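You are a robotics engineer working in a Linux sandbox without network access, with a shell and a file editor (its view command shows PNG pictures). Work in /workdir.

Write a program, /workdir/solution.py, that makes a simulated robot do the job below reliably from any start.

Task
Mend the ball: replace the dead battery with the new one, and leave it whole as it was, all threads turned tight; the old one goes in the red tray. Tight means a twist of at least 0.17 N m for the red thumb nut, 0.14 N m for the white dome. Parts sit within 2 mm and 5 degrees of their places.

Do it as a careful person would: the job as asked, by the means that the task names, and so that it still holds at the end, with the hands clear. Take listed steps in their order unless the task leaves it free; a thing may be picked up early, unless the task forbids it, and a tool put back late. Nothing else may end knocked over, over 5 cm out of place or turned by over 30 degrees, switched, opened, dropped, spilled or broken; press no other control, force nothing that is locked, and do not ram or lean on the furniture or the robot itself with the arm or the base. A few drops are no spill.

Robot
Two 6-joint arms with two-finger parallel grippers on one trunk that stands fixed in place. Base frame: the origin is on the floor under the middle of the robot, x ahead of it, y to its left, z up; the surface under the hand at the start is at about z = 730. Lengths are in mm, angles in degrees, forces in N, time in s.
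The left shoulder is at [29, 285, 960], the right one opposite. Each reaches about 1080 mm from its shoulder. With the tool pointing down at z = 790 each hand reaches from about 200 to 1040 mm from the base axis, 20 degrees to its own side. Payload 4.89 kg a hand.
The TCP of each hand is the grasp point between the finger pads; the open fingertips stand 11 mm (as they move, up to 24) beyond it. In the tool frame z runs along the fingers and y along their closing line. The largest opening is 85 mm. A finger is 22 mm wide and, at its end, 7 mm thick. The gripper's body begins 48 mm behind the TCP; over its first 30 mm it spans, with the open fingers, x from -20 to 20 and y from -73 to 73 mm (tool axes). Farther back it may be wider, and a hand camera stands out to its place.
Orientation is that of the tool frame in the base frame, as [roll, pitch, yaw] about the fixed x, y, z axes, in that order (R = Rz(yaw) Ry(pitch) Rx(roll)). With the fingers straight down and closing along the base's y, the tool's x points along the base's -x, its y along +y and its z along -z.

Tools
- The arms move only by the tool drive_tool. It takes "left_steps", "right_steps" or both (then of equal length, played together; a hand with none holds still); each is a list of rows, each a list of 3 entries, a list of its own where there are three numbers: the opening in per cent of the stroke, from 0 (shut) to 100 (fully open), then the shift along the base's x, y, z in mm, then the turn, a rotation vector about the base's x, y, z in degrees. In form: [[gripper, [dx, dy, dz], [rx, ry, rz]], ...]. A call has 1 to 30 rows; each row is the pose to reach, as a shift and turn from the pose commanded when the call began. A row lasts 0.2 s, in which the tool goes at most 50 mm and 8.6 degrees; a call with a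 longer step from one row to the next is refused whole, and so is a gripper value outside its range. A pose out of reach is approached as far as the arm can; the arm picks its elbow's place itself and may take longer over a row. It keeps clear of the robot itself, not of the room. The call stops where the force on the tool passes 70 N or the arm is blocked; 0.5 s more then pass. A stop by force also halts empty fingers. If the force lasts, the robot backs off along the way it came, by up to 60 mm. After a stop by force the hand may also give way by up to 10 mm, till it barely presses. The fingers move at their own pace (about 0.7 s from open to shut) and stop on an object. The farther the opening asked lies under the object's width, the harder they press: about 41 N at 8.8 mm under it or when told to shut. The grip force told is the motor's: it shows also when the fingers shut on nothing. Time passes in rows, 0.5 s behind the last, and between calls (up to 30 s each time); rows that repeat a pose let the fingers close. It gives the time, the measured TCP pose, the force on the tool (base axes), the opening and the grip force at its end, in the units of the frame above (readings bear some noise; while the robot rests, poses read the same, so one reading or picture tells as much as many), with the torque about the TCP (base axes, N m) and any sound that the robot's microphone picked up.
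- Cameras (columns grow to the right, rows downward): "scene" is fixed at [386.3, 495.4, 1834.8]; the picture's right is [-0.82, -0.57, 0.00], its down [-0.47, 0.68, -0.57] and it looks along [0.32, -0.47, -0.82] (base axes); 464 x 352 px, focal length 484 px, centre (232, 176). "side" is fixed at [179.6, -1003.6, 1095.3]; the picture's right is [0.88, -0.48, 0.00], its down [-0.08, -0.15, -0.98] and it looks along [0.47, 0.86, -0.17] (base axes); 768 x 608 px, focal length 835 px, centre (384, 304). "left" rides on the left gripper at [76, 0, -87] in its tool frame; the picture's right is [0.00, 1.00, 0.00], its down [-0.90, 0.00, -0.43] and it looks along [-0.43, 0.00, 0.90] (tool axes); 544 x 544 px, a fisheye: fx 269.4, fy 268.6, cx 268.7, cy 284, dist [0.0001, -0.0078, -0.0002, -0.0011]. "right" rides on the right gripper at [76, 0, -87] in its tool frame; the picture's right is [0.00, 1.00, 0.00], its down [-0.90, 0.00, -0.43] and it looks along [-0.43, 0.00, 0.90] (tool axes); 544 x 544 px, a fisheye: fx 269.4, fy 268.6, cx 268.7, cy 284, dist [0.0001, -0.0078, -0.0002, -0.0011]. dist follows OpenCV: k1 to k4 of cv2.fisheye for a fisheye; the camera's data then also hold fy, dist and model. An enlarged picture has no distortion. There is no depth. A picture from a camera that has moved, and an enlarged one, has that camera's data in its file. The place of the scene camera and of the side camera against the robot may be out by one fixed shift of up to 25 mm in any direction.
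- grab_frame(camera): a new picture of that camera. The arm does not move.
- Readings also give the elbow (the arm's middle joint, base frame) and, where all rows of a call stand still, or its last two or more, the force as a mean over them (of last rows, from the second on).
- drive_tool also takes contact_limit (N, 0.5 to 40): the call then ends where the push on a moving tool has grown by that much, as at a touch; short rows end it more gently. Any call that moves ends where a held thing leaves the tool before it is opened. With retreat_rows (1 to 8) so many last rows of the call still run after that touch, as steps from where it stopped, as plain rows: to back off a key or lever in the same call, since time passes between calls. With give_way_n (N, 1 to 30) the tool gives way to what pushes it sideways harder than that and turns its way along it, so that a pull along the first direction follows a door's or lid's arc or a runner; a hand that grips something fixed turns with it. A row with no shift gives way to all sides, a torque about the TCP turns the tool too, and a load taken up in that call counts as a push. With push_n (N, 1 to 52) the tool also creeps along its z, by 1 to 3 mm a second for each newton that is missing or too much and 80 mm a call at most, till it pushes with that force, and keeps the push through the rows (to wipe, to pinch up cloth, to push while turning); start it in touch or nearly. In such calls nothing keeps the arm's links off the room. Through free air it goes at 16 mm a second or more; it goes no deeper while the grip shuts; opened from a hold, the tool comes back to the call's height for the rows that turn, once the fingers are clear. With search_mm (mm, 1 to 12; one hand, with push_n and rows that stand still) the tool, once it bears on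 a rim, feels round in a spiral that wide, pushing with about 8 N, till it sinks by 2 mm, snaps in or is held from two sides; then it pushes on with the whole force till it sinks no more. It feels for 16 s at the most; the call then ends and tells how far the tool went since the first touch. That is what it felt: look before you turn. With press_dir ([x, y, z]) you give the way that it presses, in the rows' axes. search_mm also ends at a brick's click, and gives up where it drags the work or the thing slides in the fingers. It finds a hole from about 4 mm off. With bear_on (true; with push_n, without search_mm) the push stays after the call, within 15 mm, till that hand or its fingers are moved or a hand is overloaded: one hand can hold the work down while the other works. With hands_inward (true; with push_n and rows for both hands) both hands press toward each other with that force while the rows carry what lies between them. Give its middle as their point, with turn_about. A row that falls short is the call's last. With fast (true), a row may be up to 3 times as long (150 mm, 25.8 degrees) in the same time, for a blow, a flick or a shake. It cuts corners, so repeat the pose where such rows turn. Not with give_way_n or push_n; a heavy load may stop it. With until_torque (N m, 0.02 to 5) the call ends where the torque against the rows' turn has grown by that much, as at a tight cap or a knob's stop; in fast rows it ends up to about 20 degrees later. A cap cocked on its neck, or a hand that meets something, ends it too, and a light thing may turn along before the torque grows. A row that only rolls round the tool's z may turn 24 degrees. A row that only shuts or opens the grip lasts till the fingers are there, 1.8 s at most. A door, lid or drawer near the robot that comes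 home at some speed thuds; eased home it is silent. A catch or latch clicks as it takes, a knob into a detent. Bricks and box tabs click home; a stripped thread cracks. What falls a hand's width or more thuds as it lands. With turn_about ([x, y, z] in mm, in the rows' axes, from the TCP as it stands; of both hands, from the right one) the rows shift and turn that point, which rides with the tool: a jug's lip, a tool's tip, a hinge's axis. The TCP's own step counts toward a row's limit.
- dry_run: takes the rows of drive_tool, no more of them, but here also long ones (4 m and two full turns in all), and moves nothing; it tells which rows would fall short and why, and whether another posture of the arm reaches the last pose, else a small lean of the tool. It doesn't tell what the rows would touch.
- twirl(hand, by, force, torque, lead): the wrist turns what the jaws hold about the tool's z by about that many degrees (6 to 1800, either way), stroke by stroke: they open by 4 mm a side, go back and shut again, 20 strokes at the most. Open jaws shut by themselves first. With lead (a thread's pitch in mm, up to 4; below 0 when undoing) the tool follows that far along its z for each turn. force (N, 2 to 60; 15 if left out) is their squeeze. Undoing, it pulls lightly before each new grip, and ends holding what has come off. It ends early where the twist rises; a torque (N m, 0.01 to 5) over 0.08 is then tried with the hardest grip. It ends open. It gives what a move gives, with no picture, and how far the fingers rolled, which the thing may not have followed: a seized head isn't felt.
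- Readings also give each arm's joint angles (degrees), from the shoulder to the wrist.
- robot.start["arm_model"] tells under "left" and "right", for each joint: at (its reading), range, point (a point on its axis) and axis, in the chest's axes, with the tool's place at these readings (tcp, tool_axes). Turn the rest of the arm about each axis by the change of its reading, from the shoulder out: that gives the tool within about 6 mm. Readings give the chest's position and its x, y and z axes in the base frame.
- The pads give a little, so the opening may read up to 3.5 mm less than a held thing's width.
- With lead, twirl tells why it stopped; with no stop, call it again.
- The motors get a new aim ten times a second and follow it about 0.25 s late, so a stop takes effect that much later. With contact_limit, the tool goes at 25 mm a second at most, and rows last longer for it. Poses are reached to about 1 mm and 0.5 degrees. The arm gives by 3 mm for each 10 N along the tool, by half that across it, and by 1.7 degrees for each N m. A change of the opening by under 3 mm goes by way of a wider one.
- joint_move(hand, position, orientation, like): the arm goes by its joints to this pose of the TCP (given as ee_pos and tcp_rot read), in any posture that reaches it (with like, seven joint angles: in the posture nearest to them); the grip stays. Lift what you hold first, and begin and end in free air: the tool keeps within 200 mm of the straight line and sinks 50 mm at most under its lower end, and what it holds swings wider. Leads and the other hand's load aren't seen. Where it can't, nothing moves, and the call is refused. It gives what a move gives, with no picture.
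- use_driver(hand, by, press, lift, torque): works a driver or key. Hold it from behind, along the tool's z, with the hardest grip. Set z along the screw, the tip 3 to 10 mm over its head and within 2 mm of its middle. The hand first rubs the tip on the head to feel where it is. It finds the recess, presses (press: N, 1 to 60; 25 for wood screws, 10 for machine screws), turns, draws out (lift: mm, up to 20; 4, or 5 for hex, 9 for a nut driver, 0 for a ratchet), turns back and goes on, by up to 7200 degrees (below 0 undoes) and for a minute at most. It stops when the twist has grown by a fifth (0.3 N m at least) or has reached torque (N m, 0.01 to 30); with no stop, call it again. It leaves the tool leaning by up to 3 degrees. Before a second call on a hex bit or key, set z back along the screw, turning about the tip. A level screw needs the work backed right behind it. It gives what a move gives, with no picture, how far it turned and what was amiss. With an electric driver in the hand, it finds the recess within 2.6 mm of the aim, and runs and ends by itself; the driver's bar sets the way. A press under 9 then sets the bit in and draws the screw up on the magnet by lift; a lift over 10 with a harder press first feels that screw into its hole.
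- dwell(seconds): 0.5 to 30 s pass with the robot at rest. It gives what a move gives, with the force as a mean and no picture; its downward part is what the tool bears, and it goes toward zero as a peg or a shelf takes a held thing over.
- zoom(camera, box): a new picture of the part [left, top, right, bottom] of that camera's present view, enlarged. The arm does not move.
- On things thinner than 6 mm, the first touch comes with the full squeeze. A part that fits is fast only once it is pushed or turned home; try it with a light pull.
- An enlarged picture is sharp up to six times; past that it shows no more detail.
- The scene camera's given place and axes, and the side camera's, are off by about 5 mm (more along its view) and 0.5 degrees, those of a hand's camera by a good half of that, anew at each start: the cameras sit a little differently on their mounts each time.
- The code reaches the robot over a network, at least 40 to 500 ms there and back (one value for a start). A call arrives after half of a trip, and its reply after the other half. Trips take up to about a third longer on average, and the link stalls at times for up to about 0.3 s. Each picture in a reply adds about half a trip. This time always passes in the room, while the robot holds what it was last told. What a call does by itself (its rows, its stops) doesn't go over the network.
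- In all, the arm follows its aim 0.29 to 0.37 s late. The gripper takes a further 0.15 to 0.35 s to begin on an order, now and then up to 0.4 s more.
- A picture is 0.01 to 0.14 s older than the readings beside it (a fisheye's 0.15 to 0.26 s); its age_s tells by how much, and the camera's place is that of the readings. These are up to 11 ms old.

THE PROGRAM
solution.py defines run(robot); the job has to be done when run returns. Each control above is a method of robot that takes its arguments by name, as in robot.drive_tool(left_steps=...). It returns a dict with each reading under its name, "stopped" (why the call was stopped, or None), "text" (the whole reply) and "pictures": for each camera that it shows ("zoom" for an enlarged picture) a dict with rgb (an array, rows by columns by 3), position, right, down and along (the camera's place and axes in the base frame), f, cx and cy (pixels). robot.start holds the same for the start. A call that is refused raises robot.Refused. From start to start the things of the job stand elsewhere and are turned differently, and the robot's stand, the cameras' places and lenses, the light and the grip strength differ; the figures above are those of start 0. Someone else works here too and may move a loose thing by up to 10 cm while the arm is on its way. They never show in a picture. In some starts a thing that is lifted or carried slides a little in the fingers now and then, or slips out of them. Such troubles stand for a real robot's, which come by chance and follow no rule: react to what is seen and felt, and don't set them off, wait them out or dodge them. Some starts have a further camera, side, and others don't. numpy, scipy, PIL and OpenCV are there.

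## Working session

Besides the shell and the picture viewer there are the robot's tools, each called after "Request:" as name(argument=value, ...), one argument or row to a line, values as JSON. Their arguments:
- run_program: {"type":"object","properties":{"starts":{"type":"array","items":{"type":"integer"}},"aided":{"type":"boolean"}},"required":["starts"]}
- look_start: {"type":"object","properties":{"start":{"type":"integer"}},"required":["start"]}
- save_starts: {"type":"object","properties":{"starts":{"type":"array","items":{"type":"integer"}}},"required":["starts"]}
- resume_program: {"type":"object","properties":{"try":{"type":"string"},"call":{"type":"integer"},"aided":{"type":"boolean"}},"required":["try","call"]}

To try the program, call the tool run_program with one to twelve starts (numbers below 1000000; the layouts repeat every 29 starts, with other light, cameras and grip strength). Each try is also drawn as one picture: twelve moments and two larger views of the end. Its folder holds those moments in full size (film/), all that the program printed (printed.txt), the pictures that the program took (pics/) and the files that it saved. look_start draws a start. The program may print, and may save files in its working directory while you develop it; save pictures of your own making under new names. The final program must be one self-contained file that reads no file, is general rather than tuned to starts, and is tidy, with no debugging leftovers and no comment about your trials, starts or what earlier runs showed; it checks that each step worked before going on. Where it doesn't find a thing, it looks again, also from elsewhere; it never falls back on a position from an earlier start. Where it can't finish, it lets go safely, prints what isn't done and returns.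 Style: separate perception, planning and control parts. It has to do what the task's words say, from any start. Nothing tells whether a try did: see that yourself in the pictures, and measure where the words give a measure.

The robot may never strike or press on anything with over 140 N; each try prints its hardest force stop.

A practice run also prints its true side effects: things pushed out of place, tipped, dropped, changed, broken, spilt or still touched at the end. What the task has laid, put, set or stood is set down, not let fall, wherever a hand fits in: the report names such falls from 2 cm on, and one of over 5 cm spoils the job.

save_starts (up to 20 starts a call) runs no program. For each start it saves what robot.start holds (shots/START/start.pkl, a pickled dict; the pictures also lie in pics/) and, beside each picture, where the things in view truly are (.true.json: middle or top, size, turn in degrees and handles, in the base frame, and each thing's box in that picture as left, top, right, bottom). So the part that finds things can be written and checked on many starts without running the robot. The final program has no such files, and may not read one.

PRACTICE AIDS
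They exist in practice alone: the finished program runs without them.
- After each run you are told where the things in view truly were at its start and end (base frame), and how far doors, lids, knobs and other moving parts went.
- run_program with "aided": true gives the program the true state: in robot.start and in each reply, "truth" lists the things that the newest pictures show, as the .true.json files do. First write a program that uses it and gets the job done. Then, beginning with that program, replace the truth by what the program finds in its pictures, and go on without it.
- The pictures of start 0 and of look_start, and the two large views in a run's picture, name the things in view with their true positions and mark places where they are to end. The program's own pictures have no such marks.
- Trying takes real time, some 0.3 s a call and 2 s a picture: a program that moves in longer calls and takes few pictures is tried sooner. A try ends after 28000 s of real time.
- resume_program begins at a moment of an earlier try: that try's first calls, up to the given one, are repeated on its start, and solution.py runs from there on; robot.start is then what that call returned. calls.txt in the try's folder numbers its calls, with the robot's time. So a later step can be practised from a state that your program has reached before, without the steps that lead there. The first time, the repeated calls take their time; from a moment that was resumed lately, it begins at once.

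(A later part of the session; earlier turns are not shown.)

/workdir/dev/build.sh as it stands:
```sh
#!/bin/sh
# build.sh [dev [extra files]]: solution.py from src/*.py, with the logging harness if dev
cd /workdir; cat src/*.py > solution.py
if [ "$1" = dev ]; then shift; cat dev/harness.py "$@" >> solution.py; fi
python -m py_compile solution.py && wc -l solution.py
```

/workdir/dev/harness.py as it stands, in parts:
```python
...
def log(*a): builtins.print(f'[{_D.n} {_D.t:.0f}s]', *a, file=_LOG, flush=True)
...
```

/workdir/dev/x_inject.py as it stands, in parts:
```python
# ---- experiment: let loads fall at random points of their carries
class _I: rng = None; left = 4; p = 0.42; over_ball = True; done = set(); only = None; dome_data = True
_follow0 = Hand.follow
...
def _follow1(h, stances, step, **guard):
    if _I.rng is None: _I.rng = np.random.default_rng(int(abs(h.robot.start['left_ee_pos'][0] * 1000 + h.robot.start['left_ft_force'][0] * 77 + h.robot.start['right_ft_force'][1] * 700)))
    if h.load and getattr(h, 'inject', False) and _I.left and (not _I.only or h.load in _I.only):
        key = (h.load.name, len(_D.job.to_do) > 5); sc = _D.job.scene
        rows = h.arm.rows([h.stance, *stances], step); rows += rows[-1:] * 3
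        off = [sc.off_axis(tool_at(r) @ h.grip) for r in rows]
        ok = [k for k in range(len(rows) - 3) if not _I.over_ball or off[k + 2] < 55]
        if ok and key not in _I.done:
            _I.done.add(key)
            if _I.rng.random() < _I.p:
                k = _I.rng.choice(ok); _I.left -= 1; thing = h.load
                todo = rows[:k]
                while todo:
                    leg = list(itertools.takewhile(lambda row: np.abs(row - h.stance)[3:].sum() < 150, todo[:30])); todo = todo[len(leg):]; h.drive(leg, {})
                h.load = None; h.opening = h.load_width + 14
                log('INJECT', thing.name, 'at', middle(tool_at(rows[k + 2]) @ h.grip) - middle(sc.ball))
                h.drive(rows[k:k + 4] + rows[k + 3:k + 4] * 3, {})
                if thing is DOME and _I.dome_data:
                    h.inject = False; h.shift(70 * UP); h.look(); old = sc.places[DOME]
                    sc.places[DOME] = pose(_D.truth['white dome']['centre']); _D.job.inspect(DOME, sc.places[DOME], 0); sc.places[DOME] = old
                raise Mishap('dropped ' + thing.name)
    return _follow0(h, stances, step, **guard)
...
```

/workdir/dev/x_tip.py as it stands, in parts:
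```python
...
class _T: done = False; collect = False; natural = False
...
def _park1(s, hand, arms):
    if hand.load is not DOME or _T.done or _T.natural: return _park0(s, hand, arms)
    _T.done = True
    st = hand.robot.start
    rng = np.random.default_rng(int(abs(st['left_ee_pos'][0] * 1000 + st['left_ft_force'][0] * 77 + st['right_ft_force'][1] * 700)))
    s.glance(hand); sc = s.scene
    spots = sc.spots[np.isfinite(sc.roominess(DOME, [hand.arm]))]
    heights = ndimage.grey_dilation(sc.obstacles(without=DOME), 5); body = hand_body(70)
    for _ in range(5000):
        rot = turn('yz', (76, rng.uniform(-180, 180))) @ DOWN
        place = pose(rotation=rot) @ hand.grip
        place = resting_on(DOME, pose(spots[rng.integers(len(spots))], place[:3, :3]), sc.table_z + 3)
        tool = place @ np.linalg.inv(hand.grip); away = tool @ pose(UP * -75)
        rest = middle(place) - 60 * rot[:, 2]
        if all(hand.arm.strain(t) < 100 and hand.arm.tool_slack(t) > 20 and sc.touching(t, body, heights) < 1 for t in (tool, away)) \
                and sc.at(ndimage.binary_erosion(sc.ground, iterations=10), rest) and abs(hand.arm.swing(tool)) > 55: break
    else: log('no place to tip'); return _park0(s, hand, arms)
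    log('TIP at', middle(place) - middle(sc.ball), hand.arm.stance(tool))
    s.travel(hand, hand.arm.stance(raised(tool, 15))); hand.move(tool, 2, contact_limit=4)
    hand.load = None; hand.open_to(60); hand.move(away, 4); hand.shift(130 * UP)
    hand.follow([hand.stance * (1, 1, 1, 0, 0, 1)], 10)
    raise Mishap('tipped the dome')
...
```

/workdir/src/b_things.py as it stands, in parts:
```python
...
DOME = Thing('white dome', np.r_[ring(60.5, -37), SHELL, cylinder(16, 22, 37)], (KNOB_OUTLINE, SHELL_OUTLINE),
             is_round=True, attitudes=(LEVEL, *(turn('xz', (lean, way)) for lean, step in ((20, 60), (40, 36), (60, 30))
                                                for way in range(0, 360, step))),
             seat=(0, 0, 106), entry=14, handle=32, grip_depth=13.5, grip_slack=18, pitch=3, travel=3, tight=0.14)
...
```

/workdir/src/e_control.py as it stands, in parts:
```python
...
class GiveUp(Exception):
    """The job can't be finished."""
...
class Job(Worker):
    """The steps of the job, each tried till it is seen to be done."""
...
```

Request:
resume_program(
  try="046_start144",
  call=101,
  aided=true,
)

```text
start 144: the program ran to its end; ended at 446 s after 50 calls; force stops 0; side effects: none; picture: runs/047_start144/film.png
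truly, at the start (base frame, mm): new battery middle [868.0, 274.0, 744.0], turned -151.0 degrees; white dome middle [821.0, 90.0, 836.0], turned -90.0 degrees; ball scrap top [821.0, -90.0, 734.0], turned -90.0 degrees; blue blade fuse middle [610.0, -318.0, 749.0], turned 0.0 degrees; grey terminal plug middle [662.0, -318.0, 748.0], turned -90.0 degrees; green terminal plug middle [608.0, -372.0, 748.0], turned -90.0 degrees; plug-in relay middle [718.0, -318.0, 752.0], turned 0.0 degrees; round buzzer middle [664.0, -372.0, 749.0], turned -90.0 degrees; kitting plate middle [691.0, -345.0, 738.0], turned -90.0 degrees; red blade fuse middle [718.0, -372.0, 749.0], turned 0.0 degrees; radio controller middle [773.0, -345.0, 747.0], turned -90.0 degrees; red tray middle [821.0, -90.0, 744.0], turned -90.0 degrees; blue plug middle [651.0, 469.0, 736.0], turned 90.0 degrees; yellow plug middle [696.0, 459.0, 736.0], turned 90.0 degrees
truly, at the end (base frame, mm): new battery middle [868.0, 274.0, 744.0], turned -151.0 degrees; electronics deck middle [821.0, 90.0, 828.0], turned -89.0 degrees; red thumb nut middle [821.0, 90.0, 842.0], turned -88.0 degrees; white dome middle [686.0, -51.0, 767.0], turned -74.0 degrees; dead battery middle [793.0, 89.0, 805.0], turned -88.0 degrees; ball scrap top [821.0, -90.0, 734.0], turned -90.0 degrees; green terminal plug middle [608.0, -372.0, 748.0], turned -90.0 degrees; blue blade fuse middle [610.0, -318.0, 749.0], turned 0.0 degrees; round buzzer middle [664.0, -372.0, 749.0], turned -90.0 degrees; blue plug middle [651.0, 469.0, 736.0], turned 90.0 degrees; grey terminal plug middle [662.0, -318.0, 748.0], turned -90.0 degrees; red blade fuse middle [718.0, -372.0, 749.0], turned 0.0 degrees; yellow plug middle [696.0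, 459.0, 736.0], turned 90.0 degrees; kitting plate middle [691.0, -345.0, 738.0], turned -90.0 degrees; plug-in relay middle [718.0, -318.0, 752.0], turned 0.0 degrees; grey plug middle [741.0, 474.0, 736.0], turned -90.0 degrees
Stopped: step done.
Not done: take off the red thumb nut, take off the deck, put the dead battery in the tray, fit the new battery, fit the deck, fit the red thumb nut, fit the white dome, see that the dead battery lies in the tray.
```

```bash
cd /workdir; cut -c1-260 runs/047_start144/log.txt
```

```text
[73 283s] ball [821.   90.2 729.7] left resumed
[80 299s]     measure white dome [1, 2] q 0.10 rough off [-16.9  31.   19. ] [1004.1  345.9  747.7] err [206.1 -15.1 -19.3] yaw 0.0 tilt 126.8/180
[86 327s]     measure white dome [4, 5] q 0.95 rough off [ 2.1  4.9 -1.3] [797.9 361.1 768. ] err [-0.1  0.1  1. ] yaw 0.0 tilt 180.0/180
[86 327s] turn_over
[86 327s]   grasp odd 51 width 7 [796.6 303.4 807.3  10.8 -49.5   1.3] in ball frame [-23.1 270.9  38.3]
[92 353s]   weight 0.3
[94 356s]   weight 0.8
[94 356s]   picked left 5.3 [786.2 300.4 816.4  10.9 -49.4   1.2]
[96 369s]   offered left 5.3 [720.9  39.9 939.7  -0.   75.   90. ] F [-0.7, -0.5, -0.7]
[98 374s]     gauge takeover [6] q 0.75 shift [-1.5  0.8  2. ] [667.8  -3.8 959.1] err [-0.2  0.2  0.1] yaw 0.0 tilt 57.3/57 
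[101 382s]   taken 32.2 [673.1 -43.1 984.    8.9  56.9 -71.9] F [-0.7, 0.1, 0.3] [0.8, 1.4, -1.9]
[109 405s]     gauge white dome [8] q 0.89 shift [-1.  -0.4 -0.3] [684.7 -52.6 781.3] err [-0.3  0.4 -0.7] yaw 0.0 tilt 0.3/0 
[111 410s]   lowered -0.0 [686.2 -51.1 766.7] err [ 0.2 -0.1 -0.3] yaw 0.0 tilt 0.2/0 F [-0.5, 0.3, 0.8] stance [687.3 -51.5 813.6   0.1   0.3  18. ]
[112 412s]   turned over
[120 434s]     measure white dome [9, 10] q 0.96 rough off [-0.1  0.1 -0. ] [686.3 -51.2 766.7] err [ 0.3 -0.2 -0.3] yaw 0.0 tilt 0.0/0
[120 434s] PRINT Stopped: step done.
[123 446s] PRINT Not done: take off the red thumb nut, take off the deck, put the dead battery in the tray, fit the new battery, fit the deck, fit the red thumb nut, fit the white dome, see that the dead battery lies in the tray.
[123 446s] cpu 24 pictures 11
```

```bash
cd /workdir
sed -i 's/ok = \[k for k in range(len(rows) - 3) if not _I.over_ball or off\[k + 2\] < 55\]/ok = [k for k in range(len(rows) - 3) if not _I.over_ball or _I.zone[0] <= off[k + 2] < _I.zone[1]]/; s/dome_data = True$/dome_data = True; zone = (0, 55)/' dev/x_inject.py
sed -i 's/and abs(hand.arm.swing(tool)) > 55: break/and abs(hand.arm.swing(tool)) > 55 and place[1, 3] < sc.ball[1, 3] + 260: break/' dev/x_tip.py
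cat > /tmp/v/opt.py <<'E'
_init0 = Job.__init__
def _init1(s, robot):
    _init0(s, robot); st = robot.start
    rng = np.random.default_rng(int(abs(st['right_ee_pos'][0] * 1000 + st['left_ft_force'][1] * 770 + st['right_ft_force'][2] * 70)))
    _T.natural = rng.random() > 0.3
    _I.only, _I.p, _I.left, _I.dome_data, _I.zone = (DOME,), 1, int(_T.natural), False, (30, 105)
    log('MODE', 'drop' if _T.natural else 'tip')
Job.__init__ = _init1
def _stop(s): raise GiveUp('step done')
Job.look_inside = _stop
E
dev/build.sh dev dev/x_tip.py dev/x_inject.py /tmp/v/opt.py
```

```text
1860 solution.py
```

Request:
run_program(
  starts=[147,148,149,150,151,152,153,154,155,156],
  aided=true,
)

```text
start 147: the program ran to its end; ended at 463 s after 128 calls; force stops 0; side effects: ball dome on the floor; picture: runs/048_start147/film.png
truly, at the start (base frame, mm): new battery middle [794.0, 203.0, 744.0], turned -165.0 degrees; white dome middle [821.0, -10.0, 836.0], turned -90.0 degrees; ball scrap top [821.0, -190.0, 734.0], turned -90.0 degrees; blue blade fuse middle [610.0, -418.0, 749.0], turned 0.0 degrees; grey terminal plug middle [662.0, -418.0, 748.0], turned -90.0 degrees; green terminal plug middle [608.0, -472.0, 748.0], turned -90.0 degrees; plug-in relay middle [718.0, -418.0, 752.0], turned 0.0 degrees; round buzzer middle [664.0, -472.0, 749.0], turned -90.0 degrees; blue plug middle [651.0, 369.0, 736.0], turned 90.0 degrees; kitting plate middle [691.0, -445.0, 738.0], turned -90.0 degrees; yellow plug middle [696.0, 359.0, 736.0], turned 90.0 degrees; red blade fuse middle [718.0, -472.0, 749.0], turned 0.0 degrees; radio controller middle [773.0, -445.0, 747.0], turned -90.0 degrees; grey plug middle [741.0, 374.0, 736.0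], turned -90.0 degrees; red tray middle [821.0, -190.0, 744.0], turned -90.0 degrees
truly, at the end (base frame, mm): new battery middle [794.0, 203.0, 744.0], turned -165.0 degrees; electronics deck middle [821.0, -10.0, 828.0], turned -89.0 degrees; red thumb nut middle [821.0, -10.0, 842.0], turned -88.0 degrees; white dome middle [470.0, 157.0, 36.0], turned 64.0 degrees; dead battery middle [793.0, -11.0, 805.0], turned -88.0 degrees; ball scrap top [821.0, -190.0, 734.0], turned -90.0 degrees; blue blade fuse middle [610.0, -418.0, 749.0], turned 0.0 degrees; green terminal plug middle [608.0, -472.0, 748.0], turned -90.0 degrees; grey terminal plug middle [662.0, -418.0, 748.0], turned -90.0 degrees; round buzzer middle [664.0, -472.0, 749.0], turned -90.0 degrees; blue plug middle [651.0, 369.0, 736.0], turned 90.0 degrees; plug-in relay middle [718.0, -418.0, 752.0], turned 0.0 degrees; kitting plate middle [691.0, -445.0, 738.0], turned -90.0 degrees; yellow plug middle [696.0, 359.0, 736.0], turned 90.0 degrees; red blade fuse middle [718.0, -472.0, 749.0], turned 0.0 degrees; grey plug middle [741.0, 374.0, 736.0], turned -90.0 degrees
Stopped: the white dome is nowhere to be seen.
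Not done: take off the white dome, take off the red thumb nut, take off the deck, put the dead battery in the tray, fit the new battery, fit the deck, fit the red thumb nut, fit the white dome, see that the dead battery lies in the tray.

start 148: the program ran to its end; ended at 682 s after 176 calls; force stops 0; side effects: none; picture: runs/048_start148/film.png
truly, at the start (base frame, mm): new battery middle [779.0, 314.0, 744.0], turned 168.0 degrees; white dome middle [821.0, 90.0, 836.0], turned -90.0 degrees; ball scrap top [821.0, -90.0, 734.0], turned -90.0 degrees; yellow plug middle [696.0, 459.0, 736.0], turned 90.0 degrees; blue plug middle [651.0, 469.0, 736.0], turned 90.0 degrees; blue blade fuse middle [610.0, -318.0, 749.0], turned 0.0 degrees; grey plug middle [741.0, 474.0, 736.0], turned -90.0 degrees; grey terminal plug middle [662.0, -318.0, 748.0], turned -90.0 degrees; green plug middle [786.0, 463.0, 736.0], turned 90.0 degrees; plug-in relay middle [718.0, -318.0, 752.0], turned 0.0 degrees; green terminal plug middle [608.0, -372.0, 748.0], turned -90.0 degrees; round buzzer middle [664.0, -372.0, 749.0], turned -90.0 degrees; kitting plate middle [691.0, -345.0, 738.0], turned -90.0 degrees; ball robot middle [821.0, 90.0, 790.0], turned -90.0 degrees; red blade fuse middle [718.0, -372.0, 749.0], turned 0.0 degrees; red tray middle [821.0, -90.0, 744.0], turned -90.0 degrees
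truly, at the end (base frame, mm): new battery middle [779.0, 314.0, 744.0], turned 168.0 degrees; electronics deck middle [806.0, 89.0, 828.0], turned -73.0 degrees; red thumb nut middle [801.0, 89.0, 842.0], turned -73.0 degrees; white dome middle [925.0, 346.0, 767.0], turned -78.0 degrees; dead battery middle [790.0, 81.0, 797.0], turned -73.0 degrees; ball scrap top [821.0, -90.0, 734.0], turned -90.0 degrees; green terminal plug middle [608.0, -372.0, 748.0], turned -90.0 degrees; blue blade fuse middle [610.0, -318.0, 749.0], turned 0.0 degrees; round buzzer middle [664.0, -372.0, 749.0], turned -90.0 degrees; blue plug middle [651.0, 469.0, 736.0], turned 90.0 degrees; grey terminal plug middle [662.0, -318.0, 748.0], turned -90.0 degrees; red blade fuse middle [718.0, -372.0, 749.0], turned 0.0 degrees; yellow plug middle [696.0, 459.0, 736.0], turned 90.0 degrees; kitting plate middle [691.0, -345.0, 738.0], turned -90.0 degrees; plug-in relay middle [718.0, -318.0, 752.0], turned 0.0 degrees; grey plug middle [741.0, 474.0, 736.0], turned -90.0 degrees
Trying again: stopped in row 10 (left hand): the arm was blocked (forearm on something outside); the commanded pose is now the measured one.
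While putting down: stopped in row 26 (left hand): the arm was blocked (forearm on something outside); the commanded pose is now the measured one.
Stopped: the white dome is nowhere to be seen.
Not done: take off the white dome, take off the red thumb nut, take off the deck, put the dead battery in the tray, fit the new battery, fit the deck, fit the red thumb nut, fit the white dome, see that the dead battery lies in the tray.

start 149: the program ran to its end; ended at 355 s after 122 calls; force stops 0; side effects: none; picture: runs/048_start149/film.png
truly, at the start (base frame, mm): new battery middle [852.0, 115.0, 744.0], turned -43.0 degrees; white dome middle [871.0, -60.0, 836.0], turned -90.0 degrees; ball scrap top [871.0, -240.0, 734.0], turned -90.0 degrees; blue blade fuse middle [660.0, -468.0, 749.0], turned 0.0 degrees; grey terminal plug middle [712.0, -468.0, 748.0], turned -90.0 degrees; green terminal plug middle [658.0, -522.0, 748.0], turned -90.0 degrees; round buzzer middle [714.0, -522.0, 749.0], turned -90.0 degrees; plug-in relay middle [768.0, -468.0, 752.0], turned 0.0 degrees; blue plug middle [701.0, 319.0, 736.0], turned 90.0 degrees; kitting plate middle [741.0, -495.0, 738.0], turned -90.0 degrees; yellow plug middle [746.0, 309.0, 736.0], turned 90.0 degrees; red blade fuse middle [768.0, -522.0, 749.0], turned 0.0 degrees
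truly, at the end (base frame, mm): new battery middle [852.0, 115.0, 744.0], turned -43.0 degrees; electronics deck middle [871.0, -60.0, 828.0], turned -89.0 degrees; red thumb nut middle [871.0, -60.0, 842.0], turned -89.0 degrees; white dome middle [738.0, 104.0, 767.0], turned 173.0 degrees; dead battery middle [843.0, -61.0, 805.0], turned -89.0 degrees; ball scrap top [871.0, -240.0, 734.0], turned -90.0 degrees; blue blade fuse middle [660.0, -468.0, 749.0], turned 0.0 degrees; green terminal plug middle [658.0, -522.0, 748.0], turned -90.0 degrees; grey terminal plug middle [712.0, -468.0, 748.0], turned -90.0 degrees; round buzzer middle [714.0, -522.0, 749.0], turned -90.0 degrees; blue plug middle [701.0, 319.0, 736.0], turned 90.0 degrees; plug-in relay middle [768.0, -468.0, 752.0], turned 0.0 degrees; kitting plate middle [741.0, -495.0, 738.0], turned -90.0 degrees; yellow plug middle [746.0, 309.0, 736.0], turned 90.0 degrees; red blade fuse middle [768.0, -522.0, 749.0], turned 0.0 degrees; grey plug middle [791.0, 324.0, 736.0], turned -90.0 degrees
Stopped: step done.
Not done: take off the red thumb nut, take off the deck, put the dead battery in the tray, fit the new battery, fit the deck, fit the red thumb nut, fit the white dome, see that the dead battery lies in the tray.

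start 150: the program ran to its end; ended at 362 s after 116 calls; force stops 0; side effects: none; picture: runs/048_start150/film.png
truly, at the start (base frame, mm): new battery middle [766.0, 313.0, 744.0], turned -4.0 degrees; white dome middle [771.0, 90.0, 836.0], turned -90.0 degrees; ball scrap top [771.0, -90.0, 734.0], turned -90.0 degrees; yellow plug middle [646.0, 459.0, 736.0], turned 90.0 degrees; grey plug middle [691.0, 474.0, 736.0], turned -90.0 degrees; blue plug middle [601.0, 469.0, 736.0], turned 90.0 degrees; green plug middle [736.0, 463.0, 736.0], turned 90.0 degrees; blue blade fuse middle [560.0, -318.0, 749.0], turned 0.0 degrees; grey terminal plug middle [612.0, -318.0, 748.0], turned -90.0 degrees; plug-in relay middle [668.0, -318.0, 752.0], turned 0.0 degrees; green terminal plug middle [558.0, -372.0, 748.0], turned -90.0 degrees; round buzzer middle [614.0, -372.0, 749.0], turned -90.0 degrees; red blade fuse middle [668.0, -372.0, 749.0], turned 0.0 degrees; kitting plate middle [641.0, -345.0, 738.0], turned -90.0 degrees; radio controller middle [723.0, -345.0, 747.0], turned -90.0 degrees; red tray middle [771.0, -90.0, 744.0], turned -90.0 degrees
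truly, at the end (base frame, mm): new battery middle [766.0, 313.0, 744.0], turned -4.0 degrees; electronics deck middle [771.0, 90.0, 828.0], turned -89.0 degrees; red thumb nut middle [771.0, 90.0, 842.0], turned -89.0 degrees; white dome middle [646.0, 248.0, 767.0], turned -34.0 degrees; dead battery middle [743.0, 89.0, 805.0], turned -89.0 degrees; ball scrap top [771.0, -90.0, 734.0], turned -90.0 degrees; green terminal plug middle [558.0, -372.0, 748.0], turned -90.0 degrees; blue blade fuse middle [560.0, -318.0, 749.0], turned 0.0 degrees; round buzzer middle [614.0, -372.0, 749.0], turned -90.0 degrees; grey terminal plug middle [612.0, -318.0, 748.0], turned -90.0 degrees; red blade fuse middle [668.0, -372.0, 749.0], turned 0.0 degrees; yellow plug middle [646.0, 459.0, 736.0], turned 90.0 degrees; plug-in relay middle [668.0, -318.0, 752.0], turned 0.0 degrees; kitting plate middle [641.0, -345.0, 738.0], turned -90.0 degrees; grey plug middle [691.0, 474.0, 736.0], turned -90.0 degrees; radio controller middle [723.0, -345.0, 747.0], turned -90.0 degrees
Trying again: stopped in row 8 (left hand): the arm was blocked (forearm on something outside); the commanded pose is now the measured one.
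Stopped: step done.
Not done: take off the red thumb nut, take off the deck, put the dead battery in the tray, fit the new battery, fit the deck, fit the red thumb nut, fit the white dome, see that the dead battery lies in the tray.

start 151: the program ran to its end; ended at 399 s after 119 calls; force stops 0; side effects: none; picture: runs/048_start151/film.png
truly, at the start (base frame, mm): new battery middle [734.0, 239.0, 744.0], turned -112.0 degrees; white dome middle [821.0, 40.0, 836.0], turned -90.0 degrees; ball scrap top [821.0, -140.0, 734.0], turned -90.0 degrees; blue blade fuse middle [610.0, -368.0, 749.0], turned 0.0 degrees; yellow plug middle [696.0, 409.0, 736.0], turned 90.0 degrees; grey terminal plug middle [662.0, -368.0, 748.0], turned -90.0 degrees; blue plug middle [651.0, 419.0, 736.0], turned 90.0 degrees; grey plug middle [741.0, 424.0, 736.0], turned -90.0 degrees; plug-in relay middle [718.0, -368.0, 752.0], turned 0.0 degrees; green terminal plug middle [608.0, -422.0, 748.0], turned -90.0 degrees; green plug middle [786.0, 413.0, 736.0], turned 90.0 degrees; round buzzer middle [664.0, -422.0, 749.0], turned -90.0 degrees; kitting plate middle [691.0, -395.0, 738.0], turned -90.0 degrees; red blade fuse middle [718.0, -422.0, 749.0], turned 0.0 degrees; radio controller middle [773.0, -395.0, 747.0], turned -90.0 degrees; red tray middle [821.0, -140.0, 744.0], turned -90.0 degrees
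truly, at the end (base frame, mm): new battery middle [734.0, 239.0, 744.0], turned -112.0 degrees; electronics deck middle [821.0, 40.0, 828.0], turned -90.0 degrees; red thumb nut middle [821.0, 40.0, 842.0], turned -90.0 degrees; white dome middle [675.0, 141.0, 767.0], turned 107.0 degrees; dead battery middle [793.0, 41.0, 805.0], turned -90.0 degrees; ball scrap top [821.0, -140.0, 734.0], turned -90.0 degrees; green terminal plug middle [608.0, -422.0, 748.0], turned -90.0 degrees; blue blade fuse middle [610.0, -368.0, 749.0], turned 0.0 degrees; round buzzer middle [664.0, -422.0, 749.0], turned -90.0 degrees; grey terminal plug middle [662.0, -368.0, 748.0], turned -90.0 degrees; blue plug middle [651.0, 419.0, 736.0], turned 90.0 degrees; red blade fuse middle [718.0, -422.0, 749.0], turned 0.0 degrees; kitting plate middle [691.0, -395.0, 738.0], turned -90.0 degrees; plug-in relay middle [718.0, -368.0, 752.0], turned 0.0 degrees; yellow plug middle [696.0, 409.0, 736.0], turned 90.0 degrees; grey plug middle [741.0, 424.0, 736.0], turned -90.0 degrees
Trying again: tipped the dome.
Stopped: step done.
Not done: take off the red thumb nut, take off the deck, put the dead battery in the tray, fit the new battery, fit the deck, fit the red thumb nut, fit the white dome, see that the dead battery lies in the tray.

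start 152: the program ran to its end; ended at 347 s after 116 calls; force stops 0; side effects: none; picture: runs/048_start152/film.png
truly, at the start (base frame, mm): new battery middle [688.0, 0.0, 744.0], turned 123.0 degrees; white dome middle [821.0, -60.0, 836.0], turned -90.0 degrees; ball scrap top [821.0, -240.0, 734.0], turned -90.0 degrees; blue plug middle [651.0, 319.0, 736.0], turned 90.0 degrees; yellow plug middle [696.0, 309.0, 736.0], turned 90.0 degrees; grey plug middle [741.0, 324.0, 736.0], turned -90.0 degrees; blue blade fuse middle [610.0, -468.0, 749.0], turned 0.0 degrees; green plug middle [786.0, 313.0, 736.0], turned 90.0 degrees; grey terminal plug middle [663.0, -468.0, 748.0], turned -90.0 degrees; plug-in relay middle [718.0, -468.0, 752.0], turned 0.0 degrees; green terminal plug middle [609.0, -522.0, 748.0], turned -90.0 degrees; ball robot middle [821.0, -60.0, 790.0], turned -90.0 degrees; round buzzer middle [664.0, -522.0, 749.0], turned -90.0 degrees; kitting plate middle [691.0, -495.0, 738.0], turned -90.0 degrees; red blade fuse middle [718.0, -522.0, 749.0], turned 0.0 degrees
truly, at the end (base frame, mm): new battery middle [687.0, 0.0, 744.0], turned 126.0 degrees; electronics deck middle [821.0, -59.0, 828.0], turned -89.0 degrees; red thumb nut middle [821.0, -59.0, 842.0], turned -89.0 degrees; white dome middle [759.0, 132.0, 767.0], turned -4.0 degrees; dead battery middle [793.0, -60.0, 805.0], turned -89.0 degrees; ball scrap top [821.0, -240.0, 734.0], turned -90.0 degrees; blue blade fuse middle [610.0, -468.0, 749.0], turned 0.0 degrees; green terminal plug middle [609.0, -522.0, 748.0], turned -90.0 degrees; grey terminal plug middle [663.0, -468.0, 748.0], turned -90.0 degrees; round buzzer middle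 [664.0, -522.0, 749.0], turned -90.0 degrees; blue plug middle [651.0, 319.0, 736.0], turned 90.0 degrees; plug-in relay middle [718.0, -468.0, 752.0], turned 0.0 degrees; kitting plate middle [691.0, -495.0, 738.0], turned -90.0 degrees; red blade fuse middle [718.0, -522.0, 749.0], turned 0.0 degrees; yellow plug middle [696.0, 309.0, 736.0], turned 90.0 degrees; grey plug middle [741.0, 324.0, 736.0], turned -90.0 degrees
Stopped: step done.
Not done: take off the red thumb nut, take off the deck, put the dead battery in the tray, fit the new battery, fit the deck, fit the red thumb nut, fit the white dome, see that the dead battery lies in the tray.

start 153: the program ran to its end; ended at 321 s after 114 calls; force stops 0; side effects: none; picture: runs/048_start153/film.png
truly, at the start (base frame, mm): new battery middle [636.0, 34.0, 744.0], turned 5.0 degrees; white dome middle [771.0, -10.0, 836.0], turned -90.0 degrees; ball scrap top [771.0, -190.0, 734.0], turned -90.0 degrees; blue blade fuse middle [560.0, -418.0, 749.0], turned 0.0 degrees; grey terminal plug middle [612.0, -418.0, 748.0], turned -90.0 degrees; red tray middle [771.0, -190.0, 744.0], turned -90.0 degrees; plug-in relay middle [668.0, -418.0, 752.0], turned 0.0 degrees; blue plug middle [601.0, 369.0, 736.0], turned 90.0 degrees; yellow plug middle [646.0, 359.0, 736.0], turned 90.0 degrees; ball robot middle [771.0, -10.0, 790.0], turned -90.0 degrees; green terminal plug middle [558.0, -472.0, 748.0], turned -90.0 degrees; round buzzer middle [614.0, -472.0, 749.0], turned -90.0 degrees; kitting plate middle [641.0, -445.0, 738.0], turned -90.0 degrees; red blade fuse middle [668.0, -472.0, 749.0], turned 0.0 degrees; radio controller middle [723.0, -445.0, 747.0],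 turned -90.0 degrees; grey plug middle [691.0, 374.0, 736.0], turned -90.0 degrees
truly, at the end (base frame, mm): new battery middle [636.0, 34.0, 744.0], turned 5.0 degrees; electronics deck middle [771.0, -10.0, 828.0], turned -89.0 degrees; red thumb nut middle [771.0, -10.0, 842.0], turned -89.0 degrees; white dome middle [706.0, 181.0, 767.0], turned -42.0 degrees; dead battery middle [743.0, -11.0, 805.0], turned -89.0 degrees; ball scrap top [771.0, -190.0, 734.0], turned -90.0 degrees; blue blade fuse middle [560.0, -418.0, 749.0], turned 0.0 degrees; green terminal plug middle [558.0, -472.0, 748.0], turned -90.0 degrees; grey terminal plug middle [612.0, -418.0, 748.0], turned -90.0 degrees; round buzzer middle [614.0, -472.0, 749.0], turned -90.0 degrees; blue plug middle [601.0, 369.0, 736.0], turned 90.0 degrees; plug-in relay middle [668.0, -418.0, 752.0], turned 0.0 degrees; red blade fuse middle [668.0, -472.0, 749.0], turned 0.0 degrees; kitting plate middle [641.0, -445.0, 738.0], turned -90.0 degrees; yellow plug middle [646.0, 359.0, 736.0], turned 90.0 degrees; grey plug middle [691.0, 374.0, 736.0], turned -90.0 degrees
Stopped: step done.
Not done: take off the red thumb nut, take off the deck, put the dead battery in the tray, fit the new battery, fit the deck, fit the red thumb nut, fit the white dome, see that the dead battery lies in the tray.

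start 154: the program ran to its end; ended at 350 s after 115 calls; force stops 0; side effects: none; picture: runs/048_start154/film.png
truly, at the start (base frame, mm): new battery middle [787.0, 183.0, 744.0], turned 136.0 degrees; white dome middle [771.0, 40.0, 836.0], turned -90.0 degrees; ball scrap top [771.0, -140.0, 734.0], turned -90.0 degrees; grey terminal plug middle [612.0, -368.0, 748.0], turned -90.0 degrees; plug-in relay middle [668.0, -368.0, 752.0], turned 0.0 degrees; blue blade fuse middle [560.0, -368.0, 749.0], turned 0.0 degrees; red tray middle [771.0, -140.0, 744.0], turned -90.0 degrees; round buzzer middle [614.0, -422.0, 749.0], turned -90.0 degrees; kitting plate middle [641.0, -395.0, 738.0], turned -90.0 degrees; green terminal plug middle [558.0, -422.0, 748.0], turned -90.0 degrees; radio controller middle [723.0, -395.0, 747.0], turned -90.0 degrees; red blade fuse middle [668.0, -422.0, 749.0], turned 0.0 degrees; ball robot middle [771.0, 40.0, 790.0], turned -90.0 degrees; blue plug middle [601.0, 419.0, 736.0], turned 90.0 degrees
truly, at the end (base frame, mm): new battery middle [786.0, 181.0, 744.0], turned 135.0 degrees; electronics deck middle [771.0, 40.0, 828.0], turned -89.0 degrees; red thumb nut middle [771.0, 40.0, 842.0], turned -89.0 degrees; white dome middle [658.0, 209.0, 767.0], turned -16.0 degrees; dead battery middle [743.0, 39.0, 805.0], turned -88.0 degrees; ball scrap top [771.0, -140.0, 734.0], turned -90.0 degrees; green terminal plug middle [558.0, -422.0, 748.0], turned -90.0 degrees; blue blade fuse middle [560.0, -368.0, 749.0], turned 0.0 degrees; round buzzer middle [614.0, -422.0, 749.0], turned -90.0 degrees; grey terminal plug middle [612.0, -368.0, 748.0], turned -90.0 degrees; blue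 plug middle [601.0, 419.0, 736.0], turned 90.0 degrees; red blade fuse middle [668.0, -422.0, 749.0], turned 0.0 degrees; plug-in relay middle [668.0, -368.0, 752.0], turned 0.0 degrees; kitting plate middle [641.0, -395.0, 738.0], turned -90.0 degrees; yellow plug middle [646.0, 409.0, 736.0], turned 90.0 degrees; grey plug middle [691.0, 424.0, 736.0], turned -90.0 degrees
Stopped: step done.
Not done: take off the red thumb nut, take off the deck, put the dead battery in the tray, fit the new battery, fit the deck, fit the red thumb nut, fit the white dome, see that the dead battery lies in the tray.

start 155: the program ran to its end; ended at 255 s after 93 calls; force stops 2, the hardest at 303 N; side effects: none; picture: runs/048_start155/film.png
truly, at the start (base frame, mm): new battery middle [851.0, 191.0, 744.0], turned 132.0 degrees; white dome middle [821.0, -10.0, 836.0], turned -90.0 degrees; ball scrap top [821.0, -190.0, 734.0], turned -90.0 degrees; plug-in relay middle [718.0, -418.0, 752.0], turned 0.0 degrees; grey terminal plug middle [663.0, -418.0, 748.0], turned -90.0 degrees; blue blade fuse middle [610.0, -418.0, 749.0], turned 0.0 degrees; round buzzer middle [664.0, -472.0, 749.0], turned -90.0 degrees; red blade fuse middle [718.0, -472.0, 749.0], turned 0.0 degrees; radio controller middle [773.0, -445.0, 747.0], turned -90.0 degrees; kitting plate middle [691.0, -445.0, 738.0], turned -90.0 degrees; green terminal plug middle [609.0, -472.0, 748.0], turned -90.0 degrees; red tray middle [821.0, -190.0, 744.0], turned -90.0 degrees; blue plug middle [651.0, 369.0, 736.0], turned 90.0 degrees; yellow plug middle [696.0, 359.0, 736.0], turned 90.0 degrees; ball robot middle [821.0, -10.0, 790.0], turned -90.0 degrees; grey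 plug middle [741.0, 374.0, 736.0], turned -90.0 degrees
truly, at the end (base frame, mm): new battery middle [851.0, 191.0, 744.0], turned 132.0 degrees; electronics deck middle [821.0, -10.0, 828.0], turned -90.0 degrees; red thumb nut middle [821.0, -10.0, 842.0], turned -68.0 degrees; white dome middle [718.0, -279.0, 767.0], turned 76.0 degrees; dead battery middle [793.0, -9.0, 805.0], turned -90.0 degrees; ball scrap top [829.0, -188.0, 734.0], turned -86.0 degrees; blue blade fuse middle [610.0, -418.0, 749.0], turned 0.0 degrees; green terminal plug middle [609.0, -472.0, 748.0], turned -90.0 degrees; grey terminal plug middle [663.0, -418.0, 748.0], turned -90.0 degrees; round buzzer middle [664.0, -472.0, 749.0], turned -90.0 degrees; blue plug middle [651.0, 369.0, 736.0], turned 90.0 degrees; plug-in relay middle [718.0, -418.0, 752.0], turned 0.0 degrees; kitting plate middle [691.0, -445.0, 738.0], turned -90.0 degrees; yellow plug middle [696.0, 359.0, 736.0], turned 90.0 degrees; red blade fuse middle [718.0, -472.0, 749.0], turned 0.0 degrees; grey plug middle [741.0, 374.0, 736.0], turned -90.0 degrees
Trying again: stopped in row 2 (right hand): the force on the tool passed its limit at 303 N (the readings are from after the stop); the commanded pose is now the measured one.
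Trying again: stopped in row 1 (right hand): the force on the tool passed its limit at 83 N (the readings are from after the stop); the commanded pose is now the measured one.
Trying again: stopped in row 1 (right hand): the arm was blocked (forearm on something outside); the commanded pose is now the measured one.
Trying again: stopped in row 2 (right hand): the arm was blocked (forearm on something outside); the commanded pose is now the measured one.
Stopped: step done.
Not done: take off the red thumb nut, take off the deck, put the dead battery in the tray, fit the new battery, fit the deck, fit the red thumb nut, fit the white dome, see that the dead battery lies in the tray.

start 156: the program ran to its end; ended at 340 s after 118 calls; force stops 0; side effects: none; picture: runs/048_start156/film.png
truly, at the start (base frame, mm): new battery middle [703.0, 116.0, 744.0], turned 154.0 degrees; white dome middle [821.0, 140.0, 836.0], turned -90.0 degrees; ball scrap top [821.0, -40.0, 734.0], turned -90.0 degrees; blue blade fuse middle [610.0, -268.0, 749.0], turned 0.0 degrees; ball robot middle [821.0, 140.0, 790.0], turned -90.0 degrees; grey terminal plug middle [662.0, -268.0, 748.0], turned -90.0 degrees; blue plug middle [651.0, 519.0, 736.0], turned 90.0 degrees; yellow plug middle [696.0, 509.0, 736.0], turned 90.0 degrees; plug-in relay middle [718.0, -268.0, 752.0], turned 0.0 degrees; green terminal plug middle [608.0, -322.0, 748.0], turned -90.0 degrees; round buzzer middle [664.0, -322.0, 749.0], turned -90.0 degrees; kitting plate middle [691.0, -295.0, 738.0], turned -90.0 degrees; grey plug middle [741.0, 524.0, 736.0], turned -90.0 degrees; red blade fuse middle [718.0, -322.0, 749.0], turned 0.0 degrees; red tray middle [821.0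, -40.0, 744.0], turned -90.0 degrees; green plug middle [786.0, 513.0, 736.0], turned 90.0 degrees
truly, at the end (base frame, mm): new battery middle [703.0, 116.0, 744.0], turned 154.0 degrees; electronics deck middle [821.0, 140.0, 828.0], turned -89.0 degrees; red thumb nut middle [821.0, 140.0, 842.0], turned -89.0 degrees; white dome middle [690.0, 1.0, 767.0], turned 3.0 degrees; dead battery middle [793.0, 139.0, 805.0], turned -89.0 degrees; ball scrap top [821.0, -40.0, 734.0], turned -90.0 degrees; green terminal plug middle [608.0, -322.0, 748.0], turned -90.0 degrees; blue blade fuse middle [610.0, -268.0, 749.0], turned 0.0 degrees; round buzzer middle [664.0, -322.0, 749.0], turned -90.0 degrees; blue plug middle [651.0, 519.0, 736.0], turned 90.0 degrees; grey terminal plug middle [662.0, -268.0, 748.0], turned -90.0 degrees; red blade fuse middle [718.0, -322.0, 749.0], turned 0.0 degrees; yellow plug middle [696.0, 509.0, 736.0], turned 90.0 degrees; kitting plate middle [691.0, -295.0, 738.0], turned -90.0 degrees; plug-in relay middle [718.0, -268.0, 752.0], turned 0.0 degrees; orange terminal plug middle [623.0, -658.0, 748.0], turned -90.0 degrees
Stopped: step done.
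Not done: take off the red thumb nut, take off the deck, put the dead battery in the tray, fit the new battery, fit the deck, fit the red thumb nut, fit the white dome, see that the dead battery lies in the tray.
```

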